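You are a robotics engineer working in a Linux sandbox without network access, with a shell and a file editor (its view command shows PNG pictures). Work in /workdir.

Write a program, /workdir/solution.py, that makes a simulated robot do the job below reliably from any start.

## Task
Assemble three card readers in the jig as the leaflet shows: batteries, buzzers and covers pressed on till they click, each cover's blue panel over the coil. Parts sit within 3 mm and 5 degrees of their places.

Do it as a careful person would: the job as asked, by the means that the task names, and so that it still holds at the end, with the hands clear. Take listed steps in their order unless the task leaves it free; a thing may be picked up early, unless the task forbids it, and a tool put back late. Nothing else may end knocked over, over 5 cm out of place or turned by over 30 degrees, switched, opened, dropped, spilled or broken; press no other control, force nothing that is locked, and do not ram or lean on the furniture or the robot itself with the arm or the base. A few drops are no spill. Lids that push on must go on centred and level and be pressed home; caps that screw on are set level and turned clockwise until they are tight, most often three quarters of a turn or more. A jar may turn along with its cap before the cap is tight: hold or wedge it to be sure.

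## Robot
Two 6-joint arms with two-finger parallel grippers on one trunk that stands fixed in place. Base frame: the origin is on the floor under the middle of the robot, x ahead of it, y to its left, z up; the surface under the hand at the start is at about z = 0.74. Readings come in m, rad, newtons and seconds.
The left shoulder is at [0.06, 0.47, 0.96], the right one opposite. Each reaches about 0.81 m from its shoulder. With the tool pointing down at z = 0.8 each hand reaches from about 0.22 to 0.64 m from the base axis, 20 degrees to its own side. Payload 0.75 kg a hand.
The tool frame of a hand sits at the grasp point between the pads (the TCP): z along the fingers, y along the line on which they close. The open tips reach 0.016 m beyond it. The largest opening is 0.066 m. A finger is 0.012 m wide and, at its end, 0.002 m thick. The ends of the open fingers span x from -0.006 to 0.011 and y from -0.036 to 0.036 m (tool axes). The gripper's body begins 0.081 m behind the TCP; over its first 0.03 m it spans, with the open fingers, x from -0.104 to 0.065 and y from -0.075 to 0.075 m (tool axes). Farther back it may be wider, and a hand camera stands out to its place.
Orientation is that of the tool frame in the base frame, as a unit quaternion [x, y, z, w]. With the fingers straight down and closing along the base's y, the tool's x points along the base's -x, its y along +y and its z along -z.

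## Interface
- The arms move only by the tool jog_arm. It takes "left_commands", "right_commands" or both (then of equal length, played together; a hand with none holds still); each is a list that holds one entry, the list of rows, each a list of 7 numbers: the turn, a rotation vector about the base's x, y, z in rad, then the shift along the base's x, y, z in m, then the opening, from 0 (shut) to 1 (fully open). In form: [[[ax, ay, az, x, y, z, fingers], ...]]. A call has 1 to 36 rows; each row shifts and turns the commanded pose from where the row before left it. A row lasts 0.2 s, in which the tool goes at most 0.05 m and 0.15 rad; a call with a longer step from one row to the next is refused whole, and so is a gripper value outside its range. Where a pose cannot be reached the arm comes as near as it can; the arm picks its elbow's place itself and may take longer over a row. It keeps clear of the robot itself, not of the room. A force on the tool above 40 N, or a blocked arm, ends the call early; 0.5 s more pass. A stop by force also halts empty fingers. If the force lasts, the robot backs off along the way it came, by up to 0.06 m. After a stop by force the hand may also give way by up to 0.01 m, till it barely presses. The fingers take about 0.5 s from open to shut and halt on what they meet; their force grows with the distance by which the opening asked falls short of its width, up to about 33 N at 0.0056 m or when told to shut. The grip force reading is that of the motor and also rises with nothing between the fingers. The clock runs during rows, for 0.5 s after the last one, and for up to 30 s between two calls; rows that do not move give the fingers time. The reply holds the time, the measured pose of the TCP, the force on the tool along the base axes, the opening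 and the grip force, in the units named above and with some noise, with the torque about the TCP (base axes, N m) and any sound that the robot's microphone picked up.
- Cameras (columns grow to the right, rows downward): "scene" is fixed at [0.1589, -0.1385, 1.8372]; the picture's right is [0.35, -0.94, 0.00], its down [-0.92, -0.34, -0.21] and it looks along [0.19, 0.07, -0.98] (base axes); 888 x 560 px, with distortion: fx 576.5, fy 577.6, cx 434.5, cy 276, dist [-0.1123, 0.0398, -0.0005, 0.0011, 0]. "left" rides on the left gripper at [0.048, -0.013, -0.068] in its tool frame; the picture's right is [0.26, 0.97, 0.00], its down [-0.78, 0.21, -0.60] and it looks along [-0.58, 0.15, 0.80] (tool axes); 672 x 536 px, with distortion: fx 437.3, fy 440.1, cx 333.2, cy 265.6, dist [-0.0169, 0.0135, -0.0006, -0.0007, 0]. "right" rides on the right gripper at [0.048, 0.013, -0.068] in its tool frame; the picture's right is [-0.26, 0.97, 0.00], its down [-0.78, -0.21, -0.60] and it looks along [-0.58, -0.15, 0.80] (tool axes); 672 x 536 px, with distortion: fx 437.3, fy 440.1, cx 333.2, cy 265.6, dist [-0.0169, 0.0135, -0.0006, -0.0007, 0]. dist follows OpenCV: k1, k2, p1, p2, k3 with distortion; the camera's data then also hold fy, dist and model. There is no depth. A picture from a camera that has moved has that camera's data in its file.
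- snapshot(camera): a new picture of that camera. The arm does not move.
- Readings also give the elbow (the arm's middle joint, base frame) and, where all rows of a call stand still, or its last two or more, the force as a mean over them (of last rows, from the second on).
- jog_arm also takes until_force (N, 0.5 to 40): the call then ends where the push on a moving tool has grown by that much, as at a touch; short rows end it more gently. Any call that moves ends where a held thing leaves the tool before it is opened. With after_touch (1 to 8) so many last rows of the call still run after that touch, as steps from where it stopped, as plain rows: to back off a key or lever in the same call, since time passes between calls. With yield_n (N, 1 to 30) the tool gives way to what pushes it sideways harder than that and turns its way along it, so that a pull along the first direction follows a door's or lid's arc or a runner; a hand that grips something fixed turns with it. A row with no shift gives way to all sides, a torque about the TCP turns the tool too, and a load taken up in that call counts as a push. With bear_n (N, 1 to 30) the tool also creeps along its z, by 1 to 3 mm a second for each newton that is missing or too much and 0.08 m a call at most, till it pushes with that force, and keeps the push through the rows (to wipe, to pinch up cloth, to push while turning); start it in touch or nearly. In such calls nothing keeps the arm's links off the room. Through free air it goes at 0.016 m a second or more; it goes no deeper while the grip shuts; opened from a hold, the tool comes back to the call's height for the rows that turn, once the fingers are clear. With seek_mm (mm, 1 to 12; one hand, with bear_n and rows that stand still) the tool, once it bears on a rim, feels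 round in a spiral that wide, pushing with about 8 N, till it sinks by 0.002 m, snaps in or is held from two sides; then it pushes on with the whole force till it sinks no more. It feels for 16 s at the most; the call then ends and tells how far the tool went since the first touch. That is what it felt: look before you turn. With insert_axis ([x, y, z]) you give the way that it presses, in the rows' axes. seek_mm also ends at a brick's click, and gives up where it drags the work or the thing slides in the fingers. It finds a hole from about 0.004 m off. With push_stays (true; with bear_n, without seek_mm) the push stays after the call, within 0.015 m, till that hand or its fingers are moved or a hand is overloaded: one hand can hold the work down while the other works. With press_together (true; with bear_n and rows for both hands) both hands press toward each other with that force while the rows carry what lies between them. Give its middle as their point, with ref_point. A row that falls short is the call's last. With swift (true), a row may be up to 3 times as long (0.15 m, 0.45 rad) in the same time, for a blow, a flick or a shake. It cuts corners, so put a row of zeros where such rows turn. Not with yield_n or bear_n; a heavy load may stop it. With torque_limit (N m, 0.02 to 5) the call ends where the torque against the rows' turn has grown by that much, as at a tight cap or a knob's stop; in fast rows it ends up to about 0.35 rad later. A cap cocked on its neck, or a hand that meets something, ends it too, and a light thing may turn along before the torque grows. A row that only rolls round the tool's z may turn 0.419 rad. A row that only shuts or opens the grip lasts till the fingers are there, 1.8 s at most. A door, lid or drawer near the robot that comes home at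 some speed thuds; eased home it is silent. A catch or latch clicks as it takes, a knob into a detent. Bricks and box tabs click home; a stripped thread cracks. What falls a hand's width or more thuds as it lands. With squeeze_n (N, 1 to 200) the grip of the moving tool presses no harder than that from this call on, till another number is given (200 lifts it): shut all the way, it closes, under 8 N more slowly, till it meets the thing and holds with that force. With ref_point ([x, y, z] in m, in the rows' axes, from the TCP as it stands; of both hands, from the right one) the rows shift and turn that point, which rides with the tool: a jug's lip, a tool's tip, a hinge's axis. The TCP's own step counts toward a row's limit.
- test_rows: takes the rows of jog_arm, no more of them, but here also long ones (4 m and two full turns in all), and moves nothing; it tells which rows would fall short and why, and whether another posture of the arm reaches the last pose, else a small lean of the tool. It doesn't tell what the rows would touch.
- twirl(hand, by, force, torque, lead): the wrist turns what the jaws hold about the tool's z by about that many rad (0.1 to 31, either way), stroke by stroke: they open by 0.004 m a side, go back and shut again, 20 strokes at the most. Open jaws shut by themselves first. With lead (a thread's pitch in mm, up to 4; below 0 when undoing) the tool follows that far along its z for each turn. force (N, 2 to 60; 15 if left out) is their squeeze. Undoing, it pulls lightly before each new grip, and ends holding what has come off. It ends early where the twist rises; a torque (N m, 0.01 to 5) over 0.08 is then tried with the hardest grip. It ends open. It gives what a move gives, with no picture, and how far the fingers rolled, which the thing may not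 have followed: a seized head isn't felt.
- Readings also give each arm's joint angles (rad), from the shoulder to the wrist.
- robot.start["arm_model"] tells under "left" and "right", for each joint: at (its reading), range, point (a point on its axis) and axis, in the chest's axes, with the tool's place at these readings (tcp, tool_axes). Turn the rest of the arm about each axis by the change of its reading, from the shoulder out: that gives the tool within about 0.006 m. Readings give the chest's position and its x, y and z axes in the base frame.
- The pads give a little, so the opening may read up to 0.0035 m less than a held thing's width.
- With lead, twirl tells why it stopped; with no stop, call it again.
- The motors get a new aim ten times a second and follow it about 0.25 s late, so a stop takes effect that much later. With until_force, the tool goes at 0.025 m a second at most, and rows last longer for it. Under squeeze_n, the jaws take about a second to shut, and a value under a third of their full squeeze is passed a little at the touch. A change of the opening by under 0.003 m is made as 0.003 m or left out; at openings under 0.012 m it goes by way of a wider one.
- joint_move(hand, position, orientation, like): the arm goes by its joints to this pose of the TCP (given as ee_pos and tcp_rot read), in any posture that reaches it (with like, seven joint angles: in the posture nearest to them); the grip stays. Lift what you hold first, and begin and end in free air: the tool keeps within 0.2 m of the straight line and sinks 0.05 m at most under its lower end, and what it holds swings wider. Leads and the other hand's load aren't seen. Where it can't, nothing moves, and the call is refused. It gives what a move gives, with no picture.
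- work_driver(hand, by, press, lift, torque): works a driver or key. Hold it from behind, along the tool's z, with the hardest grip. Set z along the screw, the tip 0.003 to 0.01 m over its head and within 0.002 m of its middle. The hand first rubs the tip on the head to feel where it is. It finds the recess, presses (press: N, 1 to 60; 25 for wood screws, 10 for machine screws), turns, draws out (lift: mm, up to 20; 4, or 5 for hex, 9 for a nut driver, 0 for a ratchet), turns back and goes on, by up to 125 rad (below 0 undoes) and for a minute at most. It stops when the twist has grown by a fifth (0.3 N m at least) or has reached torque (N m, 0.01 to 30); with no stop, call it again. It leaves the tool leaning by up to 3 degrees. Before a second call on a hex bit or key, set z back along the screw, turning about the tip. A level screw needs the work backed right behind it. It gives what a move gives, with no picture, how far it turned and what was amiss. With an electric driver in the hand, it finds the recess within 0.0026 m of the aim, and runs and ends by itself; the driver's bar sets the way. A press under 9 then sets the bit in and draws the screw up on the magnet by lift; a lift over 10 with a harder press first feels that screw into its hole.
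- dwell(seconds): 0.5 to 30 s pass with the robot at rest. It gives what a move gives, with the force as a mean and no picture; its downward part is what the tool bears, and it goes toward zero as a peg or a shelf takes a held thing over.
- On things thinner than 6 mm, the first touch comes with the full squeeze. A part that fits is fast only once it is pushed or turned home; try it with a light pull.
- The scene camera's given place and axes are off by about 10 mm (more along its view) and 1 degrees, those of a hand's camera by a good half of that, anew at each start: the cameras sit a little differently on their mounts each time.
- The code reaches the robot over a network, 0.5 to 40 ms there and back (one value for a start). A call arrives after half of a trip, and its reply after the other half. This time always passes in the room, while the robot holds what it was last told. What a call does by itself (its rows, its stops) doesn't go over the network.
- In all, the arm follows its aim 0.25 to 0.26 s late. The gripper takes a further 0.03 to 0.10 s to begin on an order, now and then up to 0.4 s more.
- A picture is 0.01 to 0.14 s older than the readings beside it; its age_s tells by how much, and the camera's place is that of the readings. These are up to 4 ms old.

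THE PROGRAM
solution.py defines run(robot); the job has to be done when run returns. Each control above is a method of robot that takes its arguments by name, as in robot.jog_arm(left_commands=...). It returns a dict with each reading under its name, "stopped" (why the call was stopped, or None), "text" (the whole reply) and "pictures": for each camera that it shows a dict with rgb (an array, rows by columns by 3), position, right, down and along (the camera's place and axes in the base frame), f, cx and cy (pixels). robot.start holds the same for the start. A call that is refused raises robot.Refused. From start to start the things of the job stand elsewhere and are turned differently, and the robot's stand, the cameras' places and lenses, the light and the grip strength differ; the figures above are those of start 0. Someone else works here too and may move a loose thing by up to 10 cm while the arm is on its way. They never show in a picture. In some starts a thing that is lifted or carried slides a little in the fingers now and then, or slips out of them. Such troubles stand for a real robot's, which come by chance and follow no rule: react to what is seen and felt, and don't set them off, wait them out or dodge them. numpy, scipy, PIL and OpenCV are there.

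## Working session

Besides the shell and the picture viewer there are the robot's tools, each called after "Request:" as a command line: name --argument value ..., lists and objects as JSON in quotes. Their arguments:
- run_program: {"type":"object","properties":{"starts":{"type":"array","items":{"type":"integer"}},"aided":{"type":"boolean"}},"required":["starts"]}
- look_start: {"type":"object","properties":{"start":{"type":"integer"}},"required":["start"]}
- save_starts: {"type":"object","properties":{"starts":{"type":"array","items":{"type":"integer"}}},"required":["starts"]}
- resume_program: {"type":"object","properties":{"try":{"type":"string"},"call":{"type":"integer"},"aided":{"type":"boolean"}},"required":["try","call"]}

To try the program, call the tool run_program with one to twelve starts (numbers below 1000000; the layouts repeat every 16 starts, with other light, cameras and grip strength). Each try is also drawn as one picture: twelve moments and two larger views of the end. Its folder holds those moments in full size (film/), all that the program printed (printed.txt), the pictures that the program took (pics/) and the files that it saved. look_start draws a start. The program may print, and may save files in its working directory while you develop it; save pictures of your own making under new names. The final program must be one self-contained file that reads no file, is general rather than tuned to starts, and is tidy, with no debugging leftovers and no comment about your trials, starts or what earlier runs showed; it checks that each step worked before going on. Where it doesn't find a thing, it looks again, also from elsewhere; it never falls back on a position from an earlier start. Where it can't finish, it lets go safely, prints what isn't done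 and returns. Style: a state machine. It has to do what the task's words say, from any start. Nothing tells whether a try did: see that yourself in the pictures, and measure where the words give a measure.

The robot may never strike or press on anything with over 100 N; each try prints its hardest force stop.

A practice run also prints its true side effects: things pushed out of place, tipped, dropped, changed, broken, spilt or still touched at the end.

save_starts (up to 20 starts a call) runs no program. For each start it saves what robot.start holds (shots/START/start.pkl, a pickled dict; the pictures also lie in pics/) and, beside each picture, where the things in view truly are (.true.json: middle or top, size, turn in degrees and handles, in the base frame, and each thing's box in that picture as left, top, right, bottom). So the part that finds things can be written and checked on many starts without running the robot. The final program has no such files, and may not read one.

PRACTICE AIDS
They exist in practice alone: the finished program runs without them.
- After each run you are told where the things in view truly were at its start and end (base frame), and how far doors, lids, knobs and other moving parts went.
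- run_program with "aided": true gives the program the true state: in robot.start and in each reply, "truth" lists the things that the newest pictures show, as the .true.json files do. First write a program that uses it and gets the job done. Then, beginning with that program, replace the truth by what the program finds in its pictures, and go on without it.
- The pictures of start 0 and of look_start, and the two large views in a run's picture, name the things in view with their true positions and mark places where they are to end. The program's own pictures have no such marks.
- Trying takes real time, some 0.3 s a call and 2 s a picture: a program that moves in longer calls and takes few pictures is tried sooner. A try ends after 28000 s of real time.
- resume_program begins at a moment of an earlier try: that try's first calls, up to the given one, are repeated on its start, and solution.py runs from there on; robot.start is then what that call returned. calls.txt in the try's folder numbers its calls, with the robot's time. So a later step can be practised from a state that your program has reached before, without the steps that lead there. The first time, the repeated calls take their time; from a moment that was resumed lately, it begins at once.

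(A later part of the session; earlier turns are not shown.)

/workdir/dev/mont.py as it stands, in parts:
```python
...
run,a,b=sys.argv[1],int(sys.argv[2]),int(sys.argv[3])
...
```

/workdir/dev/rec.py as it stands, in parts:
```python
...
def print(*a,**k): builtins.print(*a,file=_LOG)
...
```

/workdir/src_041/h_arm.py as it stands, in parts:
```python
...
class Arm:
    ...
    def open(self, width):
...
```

Request:
run_program --starts '[259,260,261,262,263,264,265,266,267,268,269,270]' --aided false

```text
start 259: the program ran to its end; ended at 1074 s after 938 calls; force stops 0; side effects: none; picture: runs/044_start259/film.png
truly, at the start (base frame, m): reader chassis middle [0.478, 0.229, 0.749], turned -115.0 degrees; reader board middle [0.363, 0.328, 0.756], turned -93.0 degrees; reader chassis middle [0.656, 0.354, 0.749], turned 111.0 degrees; reader board middle [0.361, 0.253, 0.756], turned -91.0 degrees; reader chassis middle [0.489, 0.448, 0.749], turned 119.0 degrees; reader board middle [0.36, 0.166, 0.756], turned -89.0 degrees; battery pack middle [0.292, -0.146, 0.747], turned 101.0 degrees; buzzer middle [0.351, 0.036, 0.747], turned -84.0 degrees; reader cover middle [0.399, -0.167, 0.75], turned 76.0 degrees; battery pack middle [0.39, -0.029, 0.747], turned -112.0 degrees; buzzer middle [0.376, 0.082, 0.747], turned -61.0 degrees; reader cover middle [0.639, -0.299, 0.75], turned 2.0 degrees; battery pack middle [0.372, -0.25, 0.747], turned -86.0 degrees; buzzer middle [0.417, -0.349, 0.747], turned -63.0 degrees; reader cover middle [0.478, -0.454, 0.75], turned 109.0 degrees; leaflet middle [0.666, 0.025, 0.887], turned -89.0 degrees
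truly, at the end (base frame, m): reader chassis middle [0.507, 0.009, 0.766], turned -90.0 degrees; reader chassis middle [0.507, -0.08, 0.766], turned -90.0 degrees; reader chassis middle [0.509, 0.099, 0.766], turned -90.0 degrees; reader cover middle [0.507, -0.08, 0.777], turned -90.0 degrees; reader cover middle [0.509, 0.099, 0.777], turned -90.0 degrees; reader cover middle [0.507, 0.009, 0.777], turned -90.0 degrees; untested board middle [0.306, -0.796, 0.777], turned -90.0 degrees; untested board middle [0.41, -0.796, 0.777], turned -90.0 degrees; untested board middle [0.306, -0.87, 0.777], turned -90.0 degrees
All three card readers are assembled.

start 260: the program ran to its end; ended at 1127 s after 952 calls; force stops 0; side effects: none; picture: runs/044_start260/film.png
truly, at the start (base frame, m): reader chassis middle [0.692, 0.456, 0.749], turned 142.0 degrees; reader board middle [0.413, 0.278, 0.756], turned -93.0 degrees; reader chassis middle [0.638, 0.239, 0.749], turned -126.0 degrees; reader board middle [0.413, 0.2, 0.756], turned -88.0 degrees; reader chassis middle [0.474, 0.398, 0.749], turned -9.0 degrees; reader board middle [0.413, 0.123, 0.756], turned -89.0 degrees; battery pack middle [0.487, -0.341, 0.747], turned -8.0 degrees; buzzer middle [0.514, -0.473, 0.747], turned 136.0 degrees; reader cover middle [0.428, -0.529, 0.75], turned 134.0 degrees; battery pack middle [0.436, 0.042, 0.747], turned -156.0 degrees; buzzer middle [0.453, -0.431, 0.747], turned 52.0 degrees; reader cover middle [0.604, -0.421, 0.75], turned 5.0 degrees; battery pack middle [0.333, 0.162, 0.747], turned 160.0 degrees; buzzer middle [0.332, -0.037, 0.747], turned 162.0 degrees; reader cover middle [0.481, -0.258, 0.75], turned 94.0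 degrees; leaflet middle [0.722, -0.071, 0.887], turned -88.0 degrees
truly, at the end (base frame, m): reader chassis middle [0.558, -0.04, 0.766], turned -90.0 degrees; reader chassis middle [0.559, -0.129, 0.766], turned -90.0 degrees; reader chassis middle [0.557, 0.051, 0.766], turned -90.0 degrees; reader cover middle [0.557, 0.051, 0.777], turned -90.0 degrees; reader cover middle [0.558, -0.04, 0.777], turned -90.0 degrees; reader cover middle [0.559, -0.129, 0.777], turned -90.0 degrees; untested board middle [0.356, -0.846, 0.777], turned -90.0 degrees
All three card readers are assembled.

start 261: the program ran to its end; ended at 973 s after 905 calls; force stops 0; side effects: none; picture: runs/044_start261/film.png
truly, at the start (base frame, m): reader chassis middle [0.29, 0.105, 0.749], turned -2.0 degrees; reader board middle [0.362, 0.231, 0.756], turned -98.0 degrees; reader chassis middle [0.396, 0.386, 0.749], turned 109.0 degrees; reader board middle [0.363, 0.15, 0.756], turned -88.0 degrees; reader chassis middle [0.535, 0.257, 0.749], turned -128.0 degrees; reader board middle [0.363, 0.072, 0.756], turned -86.0 degrees; battery pack middle [0.296, -0.105, 0.747], turned 92.0 degrees; buzzer middle [0.585, -0.302, 0.747], turned -30.0 degrees; reader cover middle [0.507, -0.288, 0.75], turned -29.0 degrees; battery pack middle [0.331, -0.182, 0.747], turned -68.0 degrees; buzzer middle [0.487, -0.519, 0.747], turned -47.0 degrees; reader cover middle [0.424, -0.4, 0.75], turned -92.0 degrees; battery pack middle [0.467, 0.101, 0.747], turned -139.0 degrees; buzzer middle [0.402, -0.115, 0.747], turned -145.0 degrees; reader cover middle [0.612, -0.465, 0.75], turned -80.0 degrees; leaflet middle [0.687, -0.097, 0.887], turned -90.0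 degrees
truly, at the end (base frame, m): reader chassis middle [0.508, -0.09, 0.766], turned -90.0 degrees; reader chassis middle [0.508, 0.0, 0.766], turned -90.0 degrees; reader board middle [0.53, 0.001, 0.774], turned -90.0 degrees; reader chassis middle [0.508, -0.18, 0.766], turned -90.0 degrees; reader board middle [0.531, -0.09, 0.774], turned -90.0 degrees; reader cover middle [0.508, -0.18, 0.777], turned -90.0 degrees; battery pack middle [0.478, -0.078, 0.774], turned -89.0 degrees; reader cover middle [0.508, 0.0, 0.777], turned -90.0 degrees; battery pack middle [0.478, 0.013, 0.774], turned -89.0 degrees; reader cover middle [0.508, -0.09, 0.777], turned -90.0 degrees
bring: the left arm was stopped: stopped in row 5 (left hand): the held thing left the tool; the commanded pose is now the measured one
All three card readers are assembled.

start 262: the program ran to its end; ended at 1063 s after 998 calls; force stops 0; side effects: none; picture: runs/044_start262/film.png
truly, at the start (base frame, m): reader chassis middle [0.47, 0.144, 0.749], turned 55.0 degrees; reader board middle [0.313, 0.228, 0.756], turned -93.0 degrees; reader chassis middle [0.299, 0.351, 0.749], turned 164.0 degrees; reader board middle [0.313, 0.15, 0.756], turned -88.0 degrees; reader chassis middle [0.421, 0.303, 0.749], turned -7.0 degrees; reader board middle [0.313, 0.072, 0.756], turned -86.0 degrees; battery pack middle [0.321, -0.085, 0.747], turned -140.0 degrees; buzzer middle [0.392, -0.394, 0.747], turned -101.0 degrees; reader cover middle [0.339, -0.336, 0.75], turned -92.0 degrees; battery pack middle [0.341, -0.469, 0.747], turned -46.0 degrees; buzzer middle [0.59, -0.37, 0.747], turned -172.0 degrees; reader cover middle [0.46, -0.385, 0.75],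 turned -8.0 degrees; battery pack middle [0.31, -0.224, 0.747], turned -135.0 degrees; buzzer middle [0.26, -0.118, 0.747], turned -178.0 degrees; reader cover middle [0.442, -0.571, 0.75], turned 33.0 degrees; leaflet middle [0.611, -0.088, 0.887], turned -90.0 degrees
truly, at the end (base frame, m): reader chassis middle [0.458, -0.09, 0.766], turned -90.0 degrees; reader chassis middle [0.458, -0.18, 0.766], turned -90.0 degrees; reader chassis middle [0.457, 0.0, 0.766], turned -90.0 degrees; reader cover middle [0.457, 0.0, 0.777], turned -90.0 degrees; reader cover middle [0.458, -0.18, 0.777], turned -90.0 degrees; reader cover middle [0.458, -0.09, 0.777], turned -90.0 degrees
inspect: the cover of reader 1 does not sit in its place
All three card readers are assembled.

start 263: the program ran to its end; ended at 1254 s after 1075 calls; force stops 0; side effects: none; picture: runs/044_start263/film.png
truly, at the start (base frame, m): reader chassis middle [0.512, 0.063, 0.749], turned 76.0 degrees; reader board middle [0.36, 0.18, 0.756], turned -90.0 degrees; reader chassis middle [0.493, 0.196, 0.749], turned -167.0 degrees; reader board middle [0.363, 0.1, 0.756], turned -88.0 degrees; reader chassis middle [0.612, 0.252, 0.749], turned 39.0 degrees; reader board middle [0.363, 0.022, 0.756], turned -86.0 degrees; battery pack middle [0.337, -0.133, 0.747], turned 150.0 degrees; buzzer middle [0.385, -0.131, 0.747], turned 159.0 degrees; reader cover middle [0.433, -0.347, 0.75], turned -121.0 degrees; battery pack middle [0.329, -0.065, 0.747], turned -107.0 degrees; buzzer middle [0.489, -0.446, 0.747], turned -66.0 degrees; reader cover middle [0.374, -0.564, 0.75], turned -89.0 degrees; battery pack middle [0.636, -0.398, 0.747], turned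 71.0 degrees; buzzer middle [0.325, -0.288, 0.747], turned -74.0 degrees; reader cover middle [0.499, -0.561, 0.75], turned 180.0 degrees; leaflet middle [0.672, -0.104, 0.887], turned -87.0 degrees
truly, at the end (base frame, m): reader chassis middle [0.507, -0.05, 0.766], turned -90.0 degrees; reader board middle [0.53, -0.05, 0.774], turned -90.0 degrees; reader chassis middle [0.508, -0.139, 0.766], turned -90.0 degrees; reader chassis middle [0.508, -0.23, 0.766], turned -90.0 degrees; battery pack middle [0.478, -0.217, 0.774], turned 90.0 degrees; buzzer middle [0.476, -0.242, 0.773], turned 163.0 degrees; reader cover middle [0.508, -0.23, 0.777], turned -90.0 degrees; battery pack middle [0.478, -0.127, 0.774], turned -90.0 degrees; reader cover middle [0.507, -0.05, 0.777], turned -90.0 degrees; reader cover middle [0.508, -0.139, 0.777], turned -90.0 degrees
insert: the right arm was stopped: stopped in row 2 (right hand): the held thing left the tool; the commanded pose is now the measured one
All three card readers are assembled.

start 264: the program ran to its end; ended at 923 s after 791 calls; force stops 0; side effects: none; picture: runs/044_start264/film.png
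truly, at the start (base frame, m): reader chassis middle [0.432, 0.275, 0.749], turned 78.0 degrees; reader board middle [0.313, 0.383, 0.756], turned -92.0 degrees; reader chassis middle [0.472, 0.372, 0.749], turned -85.0 degrees; reader board middle [0.313, 0.3, 0.756], turned -88.0 degrees; reader chassis middle [0.6, 0.511, 0.749], turned -149.0 degrees; reader board middle [0.311, 0.219, 0.756], turned -90.0 degrees; battery pack middle [0.245, 0.147, 0.747], turned 95.0 degrees; buzzer middle [0.523, -0.384, 0.747], turned 10.0 degrees; reader cover middle [0.559, -0.248, 0.75], turned -60.0 degrees; battery pack middle [0.401, -0.153, 0.747], turned 6.0 degrees; buzzer middle [0.316, -0.101, 0.747], turned -136.0 degrees; reader cover middle [0.328, -0.195, 0.75], turned 168.0 degrees; battery pack middle [0.249, -0.013, 0.747], turned 146.0 degrees; buzzer middle [0.593, -0.373, 0.747], turned -29.0 degrees; reader cover middle [0.319, -0.334, 0.75], turned 85.0 degrees; leaflet middle [0.613, 0.06, 0.887], turned -89.0 degrees
truly, at the end (base frame, m): reader chassis middle [0.457, 0.15, 0.766], turned -90.0 degrees; reader chassis middle [0.457, 0.06, 0.766], turned -90.0 degrees; reader chassis middle [0.459, -0.029, 0.766], turned -90.0 degrees; reader cover middle [0.457, 0.15, 0.777], turned -90.0 degrees; reader cover middle [0.459, -0.029, 0.777], turned -90.0 degrees; reader cover middle [0.457, 0.06, 0.777], turned -90.0 degrees; untested board middle [0.256, -0.746, 0.777], turned -90.0 degrees; untested board middle [0.36, -0.746, 0.777], turned -90.0 degrees; untested board middle [0.36, -0.82, 0.777], turned -90.0 degrees; small board tray middle [0.308, -0.82, 0.772], turned -90.0 degrees
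All three card readers are assembled.

start 265: the program ran to its end; ended at 1275 s after 1013 calls; force stops 0; side effects: none; picture: runs/044_start265/film.png
truly, at the start (base frame, m): reader chassis middle [0.486, 0.198, 0.749], turned 152.0 degrees; reader board middle [0.363, 0.278, 0.756], turned -93.0 degrees; reader chassis middle [0.275, 0.236, 0.749], turned -179.0 degrees; reader board middle [0.361, 0.2, 0.756], turned -93.0 degrees; reader chassis middle [0.651, 0.432, 0.749], turned -159.0 degrees; reader board middle [0.363, 0.122, 0.756], turned -86.0 degrees; battery pack middle [0.352, -0.03, 0.747], turned -58.0 degrees; buzzer middle [0.299, -0.144, 0.747], turned 69.0 degrees; reader cover middle [0.391, -0.186, 0.75], turned -122.0 degrees; battery pack middle [0.359, -0.348, 0.747], turned -16.0 degrees; buzzer middle [0.29, -0.345, 0.747], turned 83.0 degrees; reader cover middle [0.54, -0.346, 0.75], turned -117.0 degrees; battery pack middle [0.302, 0.025, 0.747], turned -9.0 degrees; buzzer middle [0.487, -0.216, 0.747], turned 50.0 degrees; reader cover middle [0.501, -0.516, 0.75], turned 132.0 degrees; leaflet middle [0.675, -0.003, 0.887], turned -89.0 degrees
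truly, at the end (base frame, m): reader chassis middle [0.508, -0.13, 0.766], turned -90.0 degrees; reader chassis middle [0.507, -0.041, 0.766], turned -90.0 degrees; reader chassis middle [0.507, 0.051, 0.766], turned -90.0 degrees; reader cover middle [0.507, 0.051, 0.777], turned -90.0 degrees; reader cover middle [0.508, -0.13, 0.777], turned -90.0 degrees; reader cover middle [0.507, -0.041, 0.777], turned -90.0 degrees
All three card readers are assembled.

start 266: the program ran to its end; ended at 1160 s after 1050 calls; force stops 0; side effects: none; picture: runs/044_start266/film.png
truly, at the start (base frame, m): reader chassis middle [0.433, 0.235, 0.749], turned 80.0 degrees; reader board middle [0.313, 0.326, 0.756], turned -93.0 degrees; reader chassis middle [0.571, 0.305, 0.749], turned -94.0 degrees; reader board middle [0.313, 0.25, 0.756], turned -88.0 degrees; reader chassis middle [0.515, 0.422, 0.749], turned -44.0 degrees; reader board middle [0.313, 0.172, 0.756], turned -86.0 degrees; battery pack middle [0.358, -0.19, 0.747], turned 128.0 degrees; buzzer middle [0.497, -0.17, 0.747], turned -103.0 degrees; reader cover middle [0.362, -0.342, 0.75], turned 134.0 degrees; battery pack middle [0.318, -0.006, 0.747], turned 43.0 degrees; buzzer middle [0.231, -0.056, 0.747], turned -126.0 degrees; reader cover middle [0.534, -0.273, 0.75], turned 47.0 degrees; battery pack middle [0.304, 0.082, 0.747], turned 18.0 degrees; buzzer middle [0.257, -0.303, 0.747], turned -28.0 degrees; reader cover middle [0.439, -0.455, 0.75], turned -100.0 degrees; leaflet middle [0.627, 0.028, 0.887], turned -93.0 degrees
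truly, at the end (base frame, m): reader chassis middle [0.459, 0.099, 0.766], turned -90.0 degrees; reader chassis middle [0.459, -0.079, 0.766], turned -90.0 degrees; reader chassis middle [0.459, 0.011, 0.766], turned -90.0 degrees; reader cover middle [0.459, 0.011, 0.777], turned -90.0 degrees; reader cover middle [0.459, -0.079, 0.777], turned -90.0 degrees; reader cover middle [0.459, 0.099, 0.777], turned -90.0 degrees; untested board middle [0.256, -0.796, 0.777], turned -90.0 degrees; untested board middle [0.36, -0.796, 0.777], turned -90.0 degrees
All three card readers are assembled.

start 267: the program ran to its end; ended at 1204 s after 1020 calls; force stops 0; side effects: none; picture: runs/044_start267/film.png
truly, at the start (base frame, m): reader chassis middle [0.466, 0.288, 0.749], turned 17.0 degrees; reader board middle [0.413, 0.18, 0.756], turned -97.0 degrees; reader chassis middle [0.637, 0.138, 0.749], turned -105.0 degrees; reader board middle [0.413, 0.1, 0.756], turned -88.0 degrees; reader chassis middle [0.332, 0.205, 0.749], turned 6.0 degrees; reader board middle [0.413, 0.022, 0.756], turned -86.0 degrees; battery pack middle [0.526, 0.097, 0.747], turned 91.0 degrees; buzzer middle [0.452, -0.149, 0.747], turned -117.0 degrees; reader cover middle [0.383, -0.365, 0.75], turned 155.0 degrees; battery pack middle [0.346, -0.101, 0.747], turned 94.0 degrees; buzzer middle [0.537, -0.339, 0.747], turned 36.0 degrees; reader cover middle [0.396, -0.546, 0.75], turned -176.0 degrees; battery pack middle [0.482, 0.045, 0.747], turned 34.0 degrees; buzzer middle [0.534, -0.566, 0.747], turned -38.0 degrees; reader cover middle [0.501, -0.427, 0.75], turned 16.0 degrees; leaflet middle [0.732, -0.14, 0.887], turned -90.0 degrees
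truly, at the end (base frame, m): reader chassis middle [0.559, -0.229, 0.766], turned -90.0 degrees; reader board middle [0.581, -0.229, 0.774], turned -90.0 degrees; reader chassis middle [0.558, -0.05, 0.766], turned -90.0 degrees; reader chassis middle [0.558, -0.14, 0.766], turned -90.0 degrees; buzzer middle [0.526, -0.063, 0.773], turned -122.0 degrees; reader cover middle [0.558, -0.14, 0.777], turned -90.0 degrees; buzzer middle [0.526, -0.152, 0.773], turned 60.0 degrees; reader cover middle [0.558, -0.05, 0.777], turned -90.0 degrees; battery pack middle [0.528, -0.038, 0.774], turned -91.0 degrees; reader cover middle [0.559, -0.229, 0.777], turned -90.0 degrees
bring: the right arm was stopped: stopped in row 18 (right hand): the held thing left the tool; the commanded pose is now the measured one
All three card readers are assembled.

start 268: the program ran to its end; ended at 996 s after 874 calls; force stops 0; side effects: none; picture: runs/044_start268/film.png
truly, at the start (base frame, m): reader chassis middle [0.465, 0.137, 0.749], turned 43.0 degrees; reader board middle [0.313, 0.228, 0.756], turned -93.0 degrees; reader chassis middle [0.54, 0.307, 0.749], turned 64.0 degrees; reader board middle [0.313, 0.15, 0.756], turned -88.0 degrees; reader chassis middle [0.376, 0.33, 0.749], turned -56.0 degrees; reader board middle [0.313, 0.072, 0.756], turned -86.0 degrees; battery pack middle [0.349, -0.029, 0.747], turned 157.0 degrees; buzzer middle [0.41, -0.304, 0.747], turned -168.0 degrees; reader cover middle [0.439, -0.565, 0.75], turned -96.0 degrees; battery pack middle [0.248, -0.005, 0.747], turned -172.0 degrees; buzzer middle [0.34, -0.079, 0.747], turned -11.0 degrees; reader cover middle [0.328, -0.446, 0.75], turned -70.0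 degrees; battery pack middle [0.332, -0.154, 0.747], turned 169.0 degrees; buzzer middle [0.493, -0.305, 0.747], turned -164.0 degrees; reader cover middle [0.605, -0.489, 0.75], turned 98.0 degrees; leaflet middle [0.632, -0.09, 0.887], turned -90.0 degrees
truly, at the end (base frame, m): reader chassis middle [0.459, -0.089, 0.766], turned -90.0 degrees; reader chassis middle [0.459, -0.18, 0.766], turned -90.0 degrees; reader chassis middle [0.459, 0.0, 0.766], turned -90.0 degrees; battery pack middle [0.429, -0.167, 0.774], turned 91.0 degrees; buzzer middle [0.427, -0.192, 0.773], turned -98.0 degrees; reader cover middle [0.459, -0.089, 0.777], turned -90.0 degrees; buzzer middle [0.427, -0.012, 0.773], turned -95.0 degrees; reader cover middle [0.459, -0.18, 0.777], turned -90.0 degrees; battery pack middle [0.429, -0.077, 0.774], turned 90.0 degrees; reader cover middle [0.459, 0.0, 0.777], turned -90.0 degrees
All three card readers are assembled.

start 269: the program ran to its end; ended at 1197 s after 1045 calls; force stops 0; side effects: none; picture: runs/044_start269/film.png
truly, at the start (base frame, m): reader chassis middle [0.531, 0.189, 0.749], turned -125.0 degrees; reader board middle [0.363, 0.278, 0.756], turned -93.0 degrees; reader chassis middle [0.447, 0.386, 0.749], turned 69.0 degrees; reader board middle [0.363, 0.2, 0.756], turned -88.0 degrees; reader chassis middle [0.62, 0.383, 0.749], turned 126.0 degrees; reader board middle [0.363, 0.122, 0.756], turned -86.0 degrees; battery pack middle [0.402, -0.046, 0.747], turned 23.0 degrees; buzzer middle [0.493, -0.236, 0.747], turned 78.0 degrees; reader cover middle [0.66, -0.372, 0.75], turned 4.0 degrees; battery pack middle [0.451, -0.351, 0.747], turned -137.0 degrees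; buzzer middle [0.533, -0.392, 0.747], turned -105.0 degrees; reader cover middle [0.312, -0.326, 0.75], turned -174.0 degrees; battery pack middle [0.29, 0.041, 0.747], turned -107.0 degrees; buzzer middle [0.38, 0.014, 0.747], turned -170.0 degrees; reader cover middle [0.331, -0.46, 0.75], turned 99.0 degrees; leaflet middle [0.688, 0.041, 0.887], turned -90.0 degrees
truly, at the end (base frame, m): reader chassis middle [0.508, -0.13, 0.766], turned -90.0 degrees; reader chassis middle [0.508, 0.05, 0.766], turned -90.0 degrees; reader chassis middle [0.507, -0.041, 0.766], turned -90.0 degrees; reader cover middle [0.508, 0.05, 0.777], turned -90.0 degrees; reader cover middle [0.507, -0.041, 0.777], turned -90.0 degrees; reader cover middle [0.508, -0.13, 0.777], turned -90.0 degrees; untested board middle [0.41, -0.846, 0.777], turned -90.0 degrees
All three card readers are assembled.

start 270: the program ran to its end; ended at 1026 s after 887 calls; force stops 0; side effects: none; picture: runs/044_start270/film.png
truly, at the start (base frame, m): reader chassis middle [0.537, 0.119, 0.749], turned -80.0 degrees; reader board middle [0.413, 0.228, 0.756], turned -93.0 degrees; reader chassis middle [0.555, 0.223, 0.749], turned -115.0 degrees; reader board middle [0.413, 0.15, 0.756], turned -88.0 degrees; reader chassis middle [0.536, 0.383, 0.749], turned 37.0 degrees; reader board middle [0.415, 0.071, 0.756], turned -89.0 degrees; battery pack middle [0.448, -0.211, 0.747], turned -89.0 degrees; buzzer middle [0.338, -0.044, 0.747], turned -162.0 degrees; reader cover middle [0.581, -0.294, 0.75], turned -77.0 degrees; battery pack middle [0.362, -0.113, 0.747], turned 86.0 degrees; buzzer middle [0.343, -0.303, 0.747], turned 6.0 degrees;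 reader cover middle [0.713, -0.346, 0.75], turned -163.0 degrees; battery pack middle [0.458, -0.052, 0.747], turned 47.0 degrees; buzzer middle [0.409, -0.251, 0.747], turned -144.0 degrees; reader cover middle [0.5, -0.52, 0.75], turned 18.0 degrees; leaflet middle [0.729, -0.058, 0.887], turned -91.0 degrees
truly, at the end (base frame, m): reader chassis middle [0.557, 0.001, 0.766], turned -90.0 degrees; reader chassis middle [0.557, -0.09, 0.766], turned -90.0 degrees; reader chassis middle [0.559, -0.179, 0.766], turned -90.0 degrees; reader cover middle [0.557, -0.09, 0.777], turned -90.0 degrees; reader cover middle [0.557, 0.001, 0.777], turned -90.0 degrees; reader cover middle [0.559, -0.179, 0.777], turned -90.0 degrees
All three card readers are assembled.
```

```bash
cd /workdir; ls runs/044_start262 runs/044_start262/film | head -40; head -5 runs/044_start262/calls.txt | cut -c1-300; for d in runs/044_*; do echo $d $(grep -c -i "snap\b" $d/calls.txt) $(grep -c -i "pop" $d/calls.txt) $(grep -c -i thud $d/calls.txt) $(ls $d/pics | grep -c png); done; cat dev/mont.py
```

```text
runs/044_start262:
calls.txt
film
film.png
pics
printed.txt
solution.py

runs/044_start262/film:
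00_0s.png
01_48s.png
02_84s.png
03_131s.png
04_194s.png
05_269s.png
06_335s.png
07_461s.png
08_635s.png
09_789s.png
10_922s.png
11_1063s.png
1 3.1 s joint_move
2 6.2 s jog_arm
3 7.0 s joint_move
4 9.7 s jog_arm
5 9.7 s snapshot
runs/044_start259 0 0 0 128
runs/044_start260 0 0 0 135
runs/044_start261 0 0 0 125
runs/044_start262 0 0 0 141
runs/044_start263 0 0 0 148
runs/044_start264 0 0 0 121
runs/044_start265 0 0 0 176
runs/044_start266 0 0 0 140
runs/044_start267 0 0 0 154
runs/044_start268 0 0 0 130
runs/044_start269 0 0 0 138
runs/044_start270 0 0 0 132
import cv2,glob,numpy as np,os,sys
run,a,b=sys.argv[1],int(sys.argv[2]),int(sys.argv[3])
fs=sorted(glob.glob(f'/workdir/runs/{run}/pics/*.png'),key=lambda f:int(os.path.basename(f).split('_')[0]))
fs=[f for f in fs if a<=int(os.path.basename(f).split('_')[0])<=b]
ims=[]
for f in fs:
    im=cv2.resize(cv2.imread(f),(336,268)); cv2.putText(im,os.path.basename(f),(5,18),0,0.6,(0,255,255),2); ims.append(im)
ims+=[np.zeros_like(ims[0])]*(-len(ims)%5)
cv2.imwrite('/workdir/v/a.png',np.vstack([np.hstack(ims[i:i+5]) for i in range(0,len(ims),5)]))
```

View /workdir/runs/044_start262/film.png

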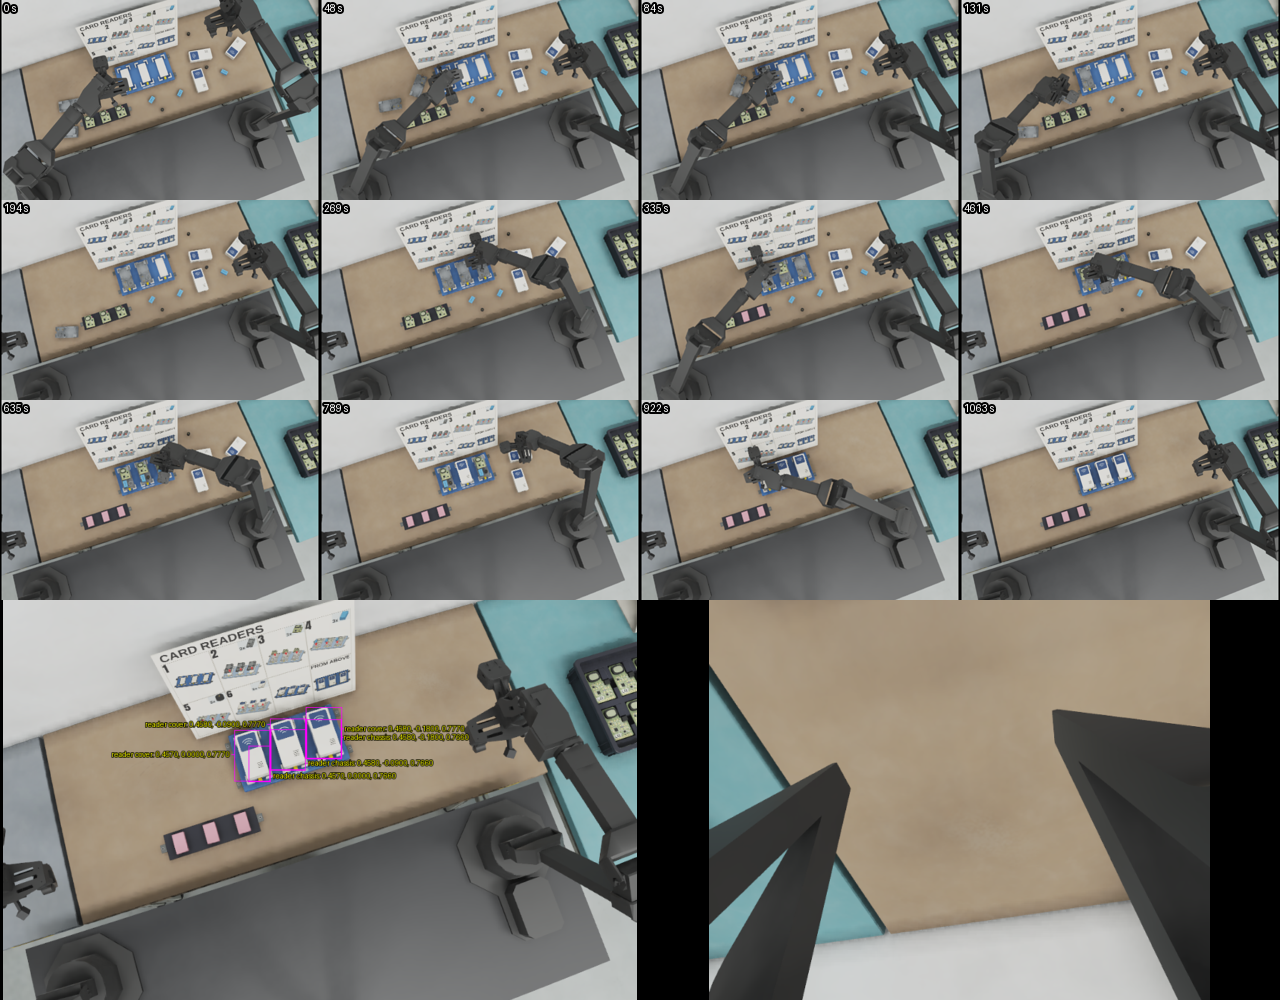

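```bash
cd /workdir && ls runs/044_start262/pics | grep png | tail -22 | tr '\n' ' '; python3 dev/mont.py 044_start262 122 141; for s in 261 263 267; do python3 - <<E
import re
L=[l.split() for l in open('runs/044_start$s/calls.txt')]
n=0
for i,l in enumerate(L):
    if l[3]=='snapshot': n+=1
    if l[3]=='joint_move': print($s,l[0],l[1],'pic',n)
E
done
```

```text
763_right.png 768_right.png 780_right.png 801_right.png 803_right.png 805_right.png 814_right.png 834_right.png 836_right.png 842_right.png 893_right.png 895_right.png 913_right.png 940_right.png 942_right.png 952_right.png 975_right.png 978_right.png 979_right.png 982_left.png 984_left.png 992_left.png 261 1 3.1 pic 0
261 3 7.1 pic 0
261 265 320.4 pic 43
263 1 3.2 pic 0
263 3 7.3 pic 0
263 377 505.7 pic 58
267 1 3.3 pic 0
267 3 6.3 pic 0
267 388 489.7 pic 62
```

View /workdir/v/a.png

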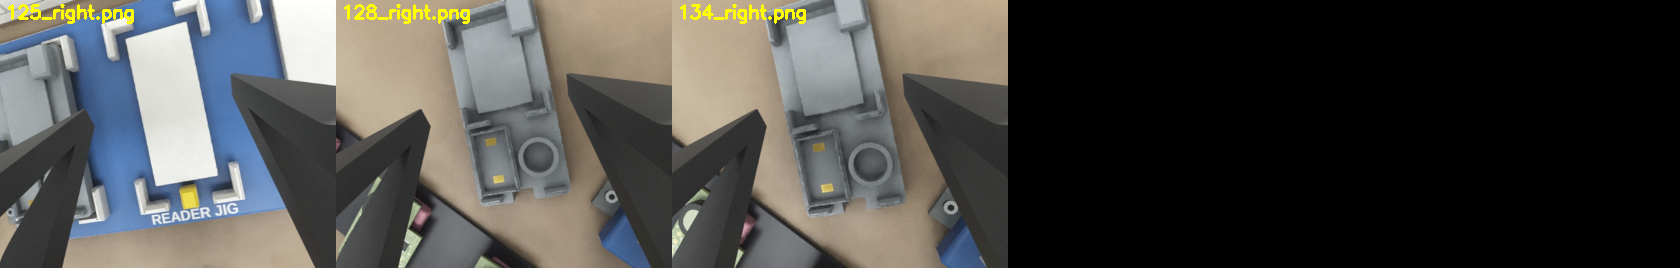

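```bash
cd /workdir && python3 dev/mont.py 044_start262 830 998; cp v/a.png v/b.png; python3 - <<'E'
import os,cv2,numpy as np
out=[]
for s,c in ((261,265),(263,377),(267,388)):
    ns=sorted(int(f.split('_')[0]) for f in os.listdir(f'/workdir/runs/044_start{s}/pics') if f.endswith('png'))
    i=np.searchsorted(ns,c); os.system(f'python3 dev/mont.py 044_start{s} {ns[i-2]} {ns[i+7]}'); out.append(cv2.imread('v/a.png'))
cv2.imwrite('v/a.png',cv2.resize(np.vstack(out),None,fx=0.8,fy=0.8,interpolation=cv2.INTER_AREA))
E
```

```text
(no output)
```

View /workdir/v/b.png

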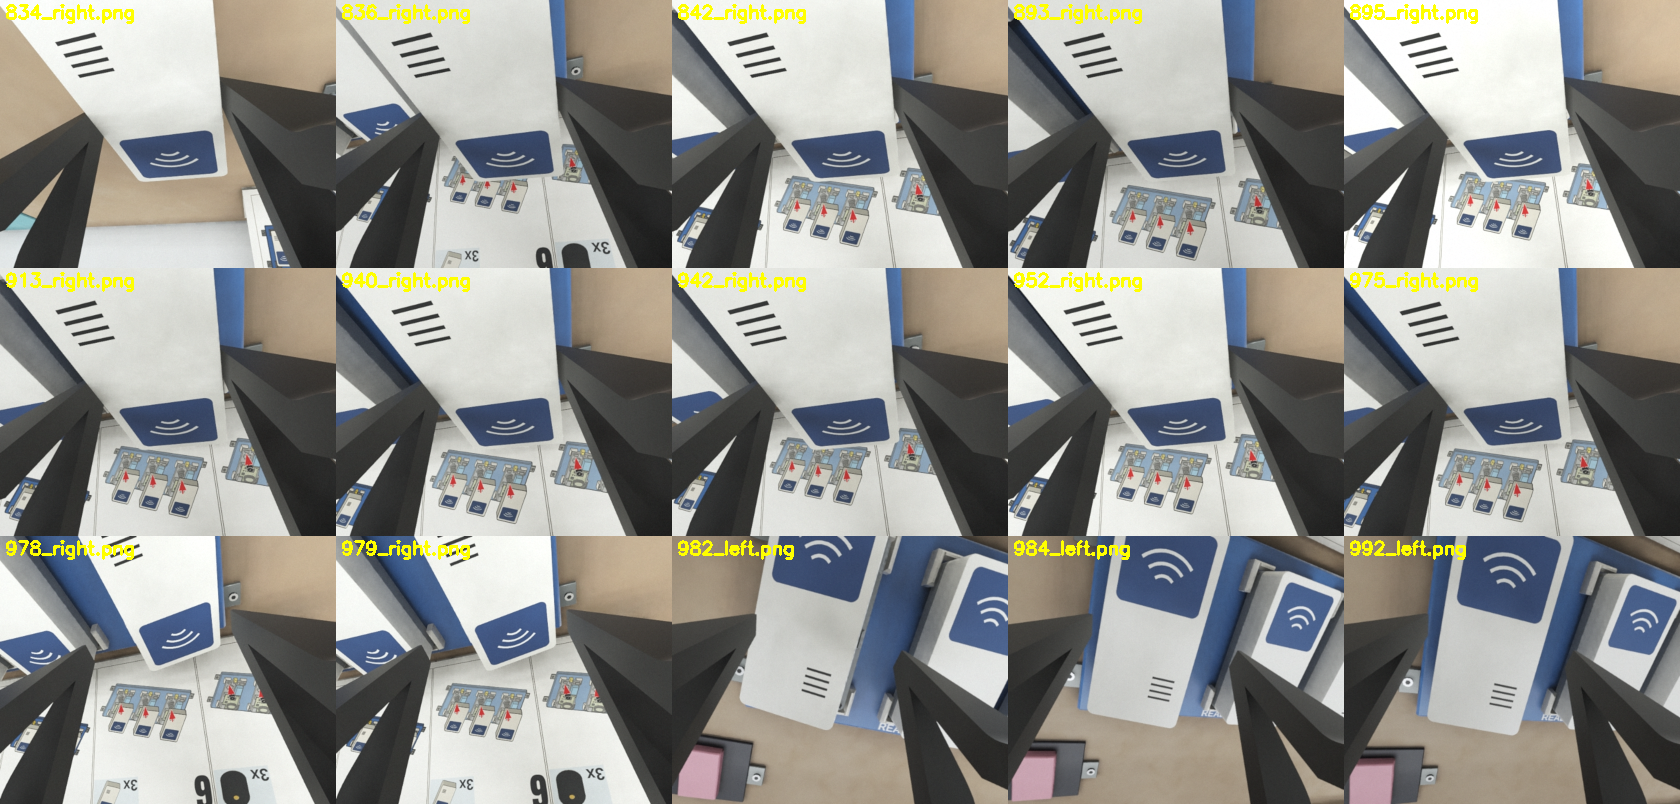

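View /workdir/v/a.png

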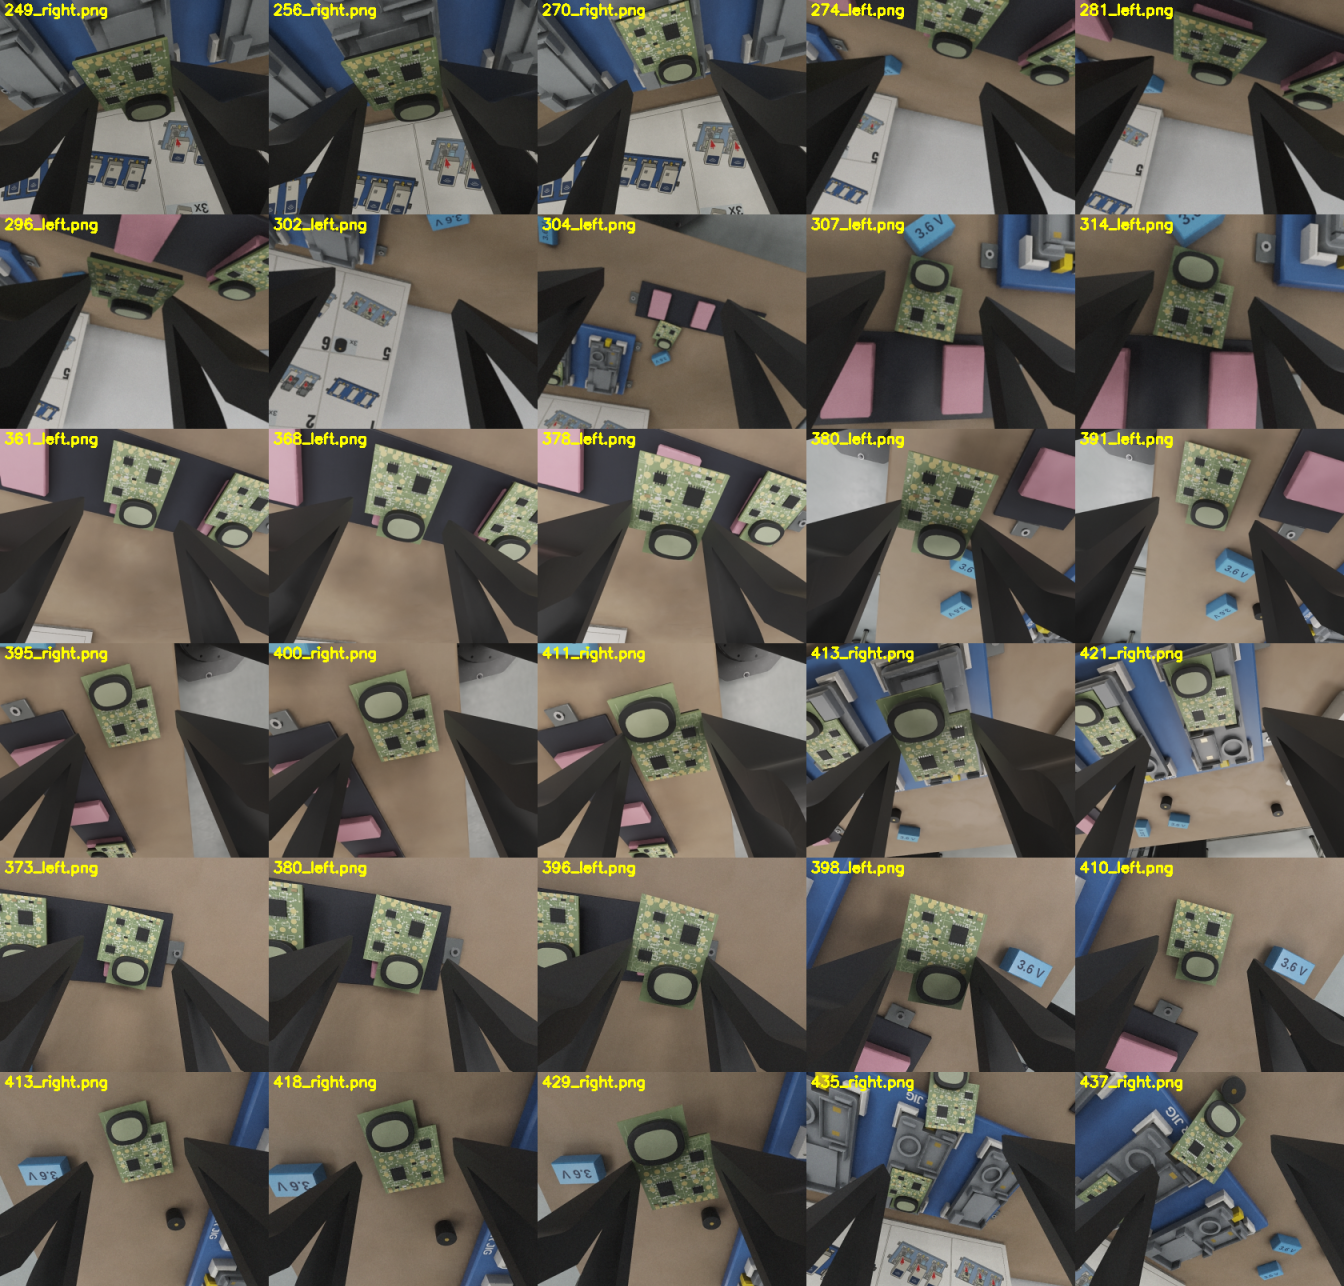

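```bash
cd /workdir && python3 - <<'E'
import os,cv2,numpy as np
out=[]
for s,a,b in ((262,993,1200),(263,422,500)):
    os.system(f'python3 dev/mont.py 044_start{s} {a} {b}'); out.append(cv2.imread('v/a.png'))
cv2.imwrite('v/a.png',cv2.resize(np.vstack(out),None,fx=0.8,fy=0.8,interpolation=cv2.INTER_AREA))
E
```

```text
(no output)
```

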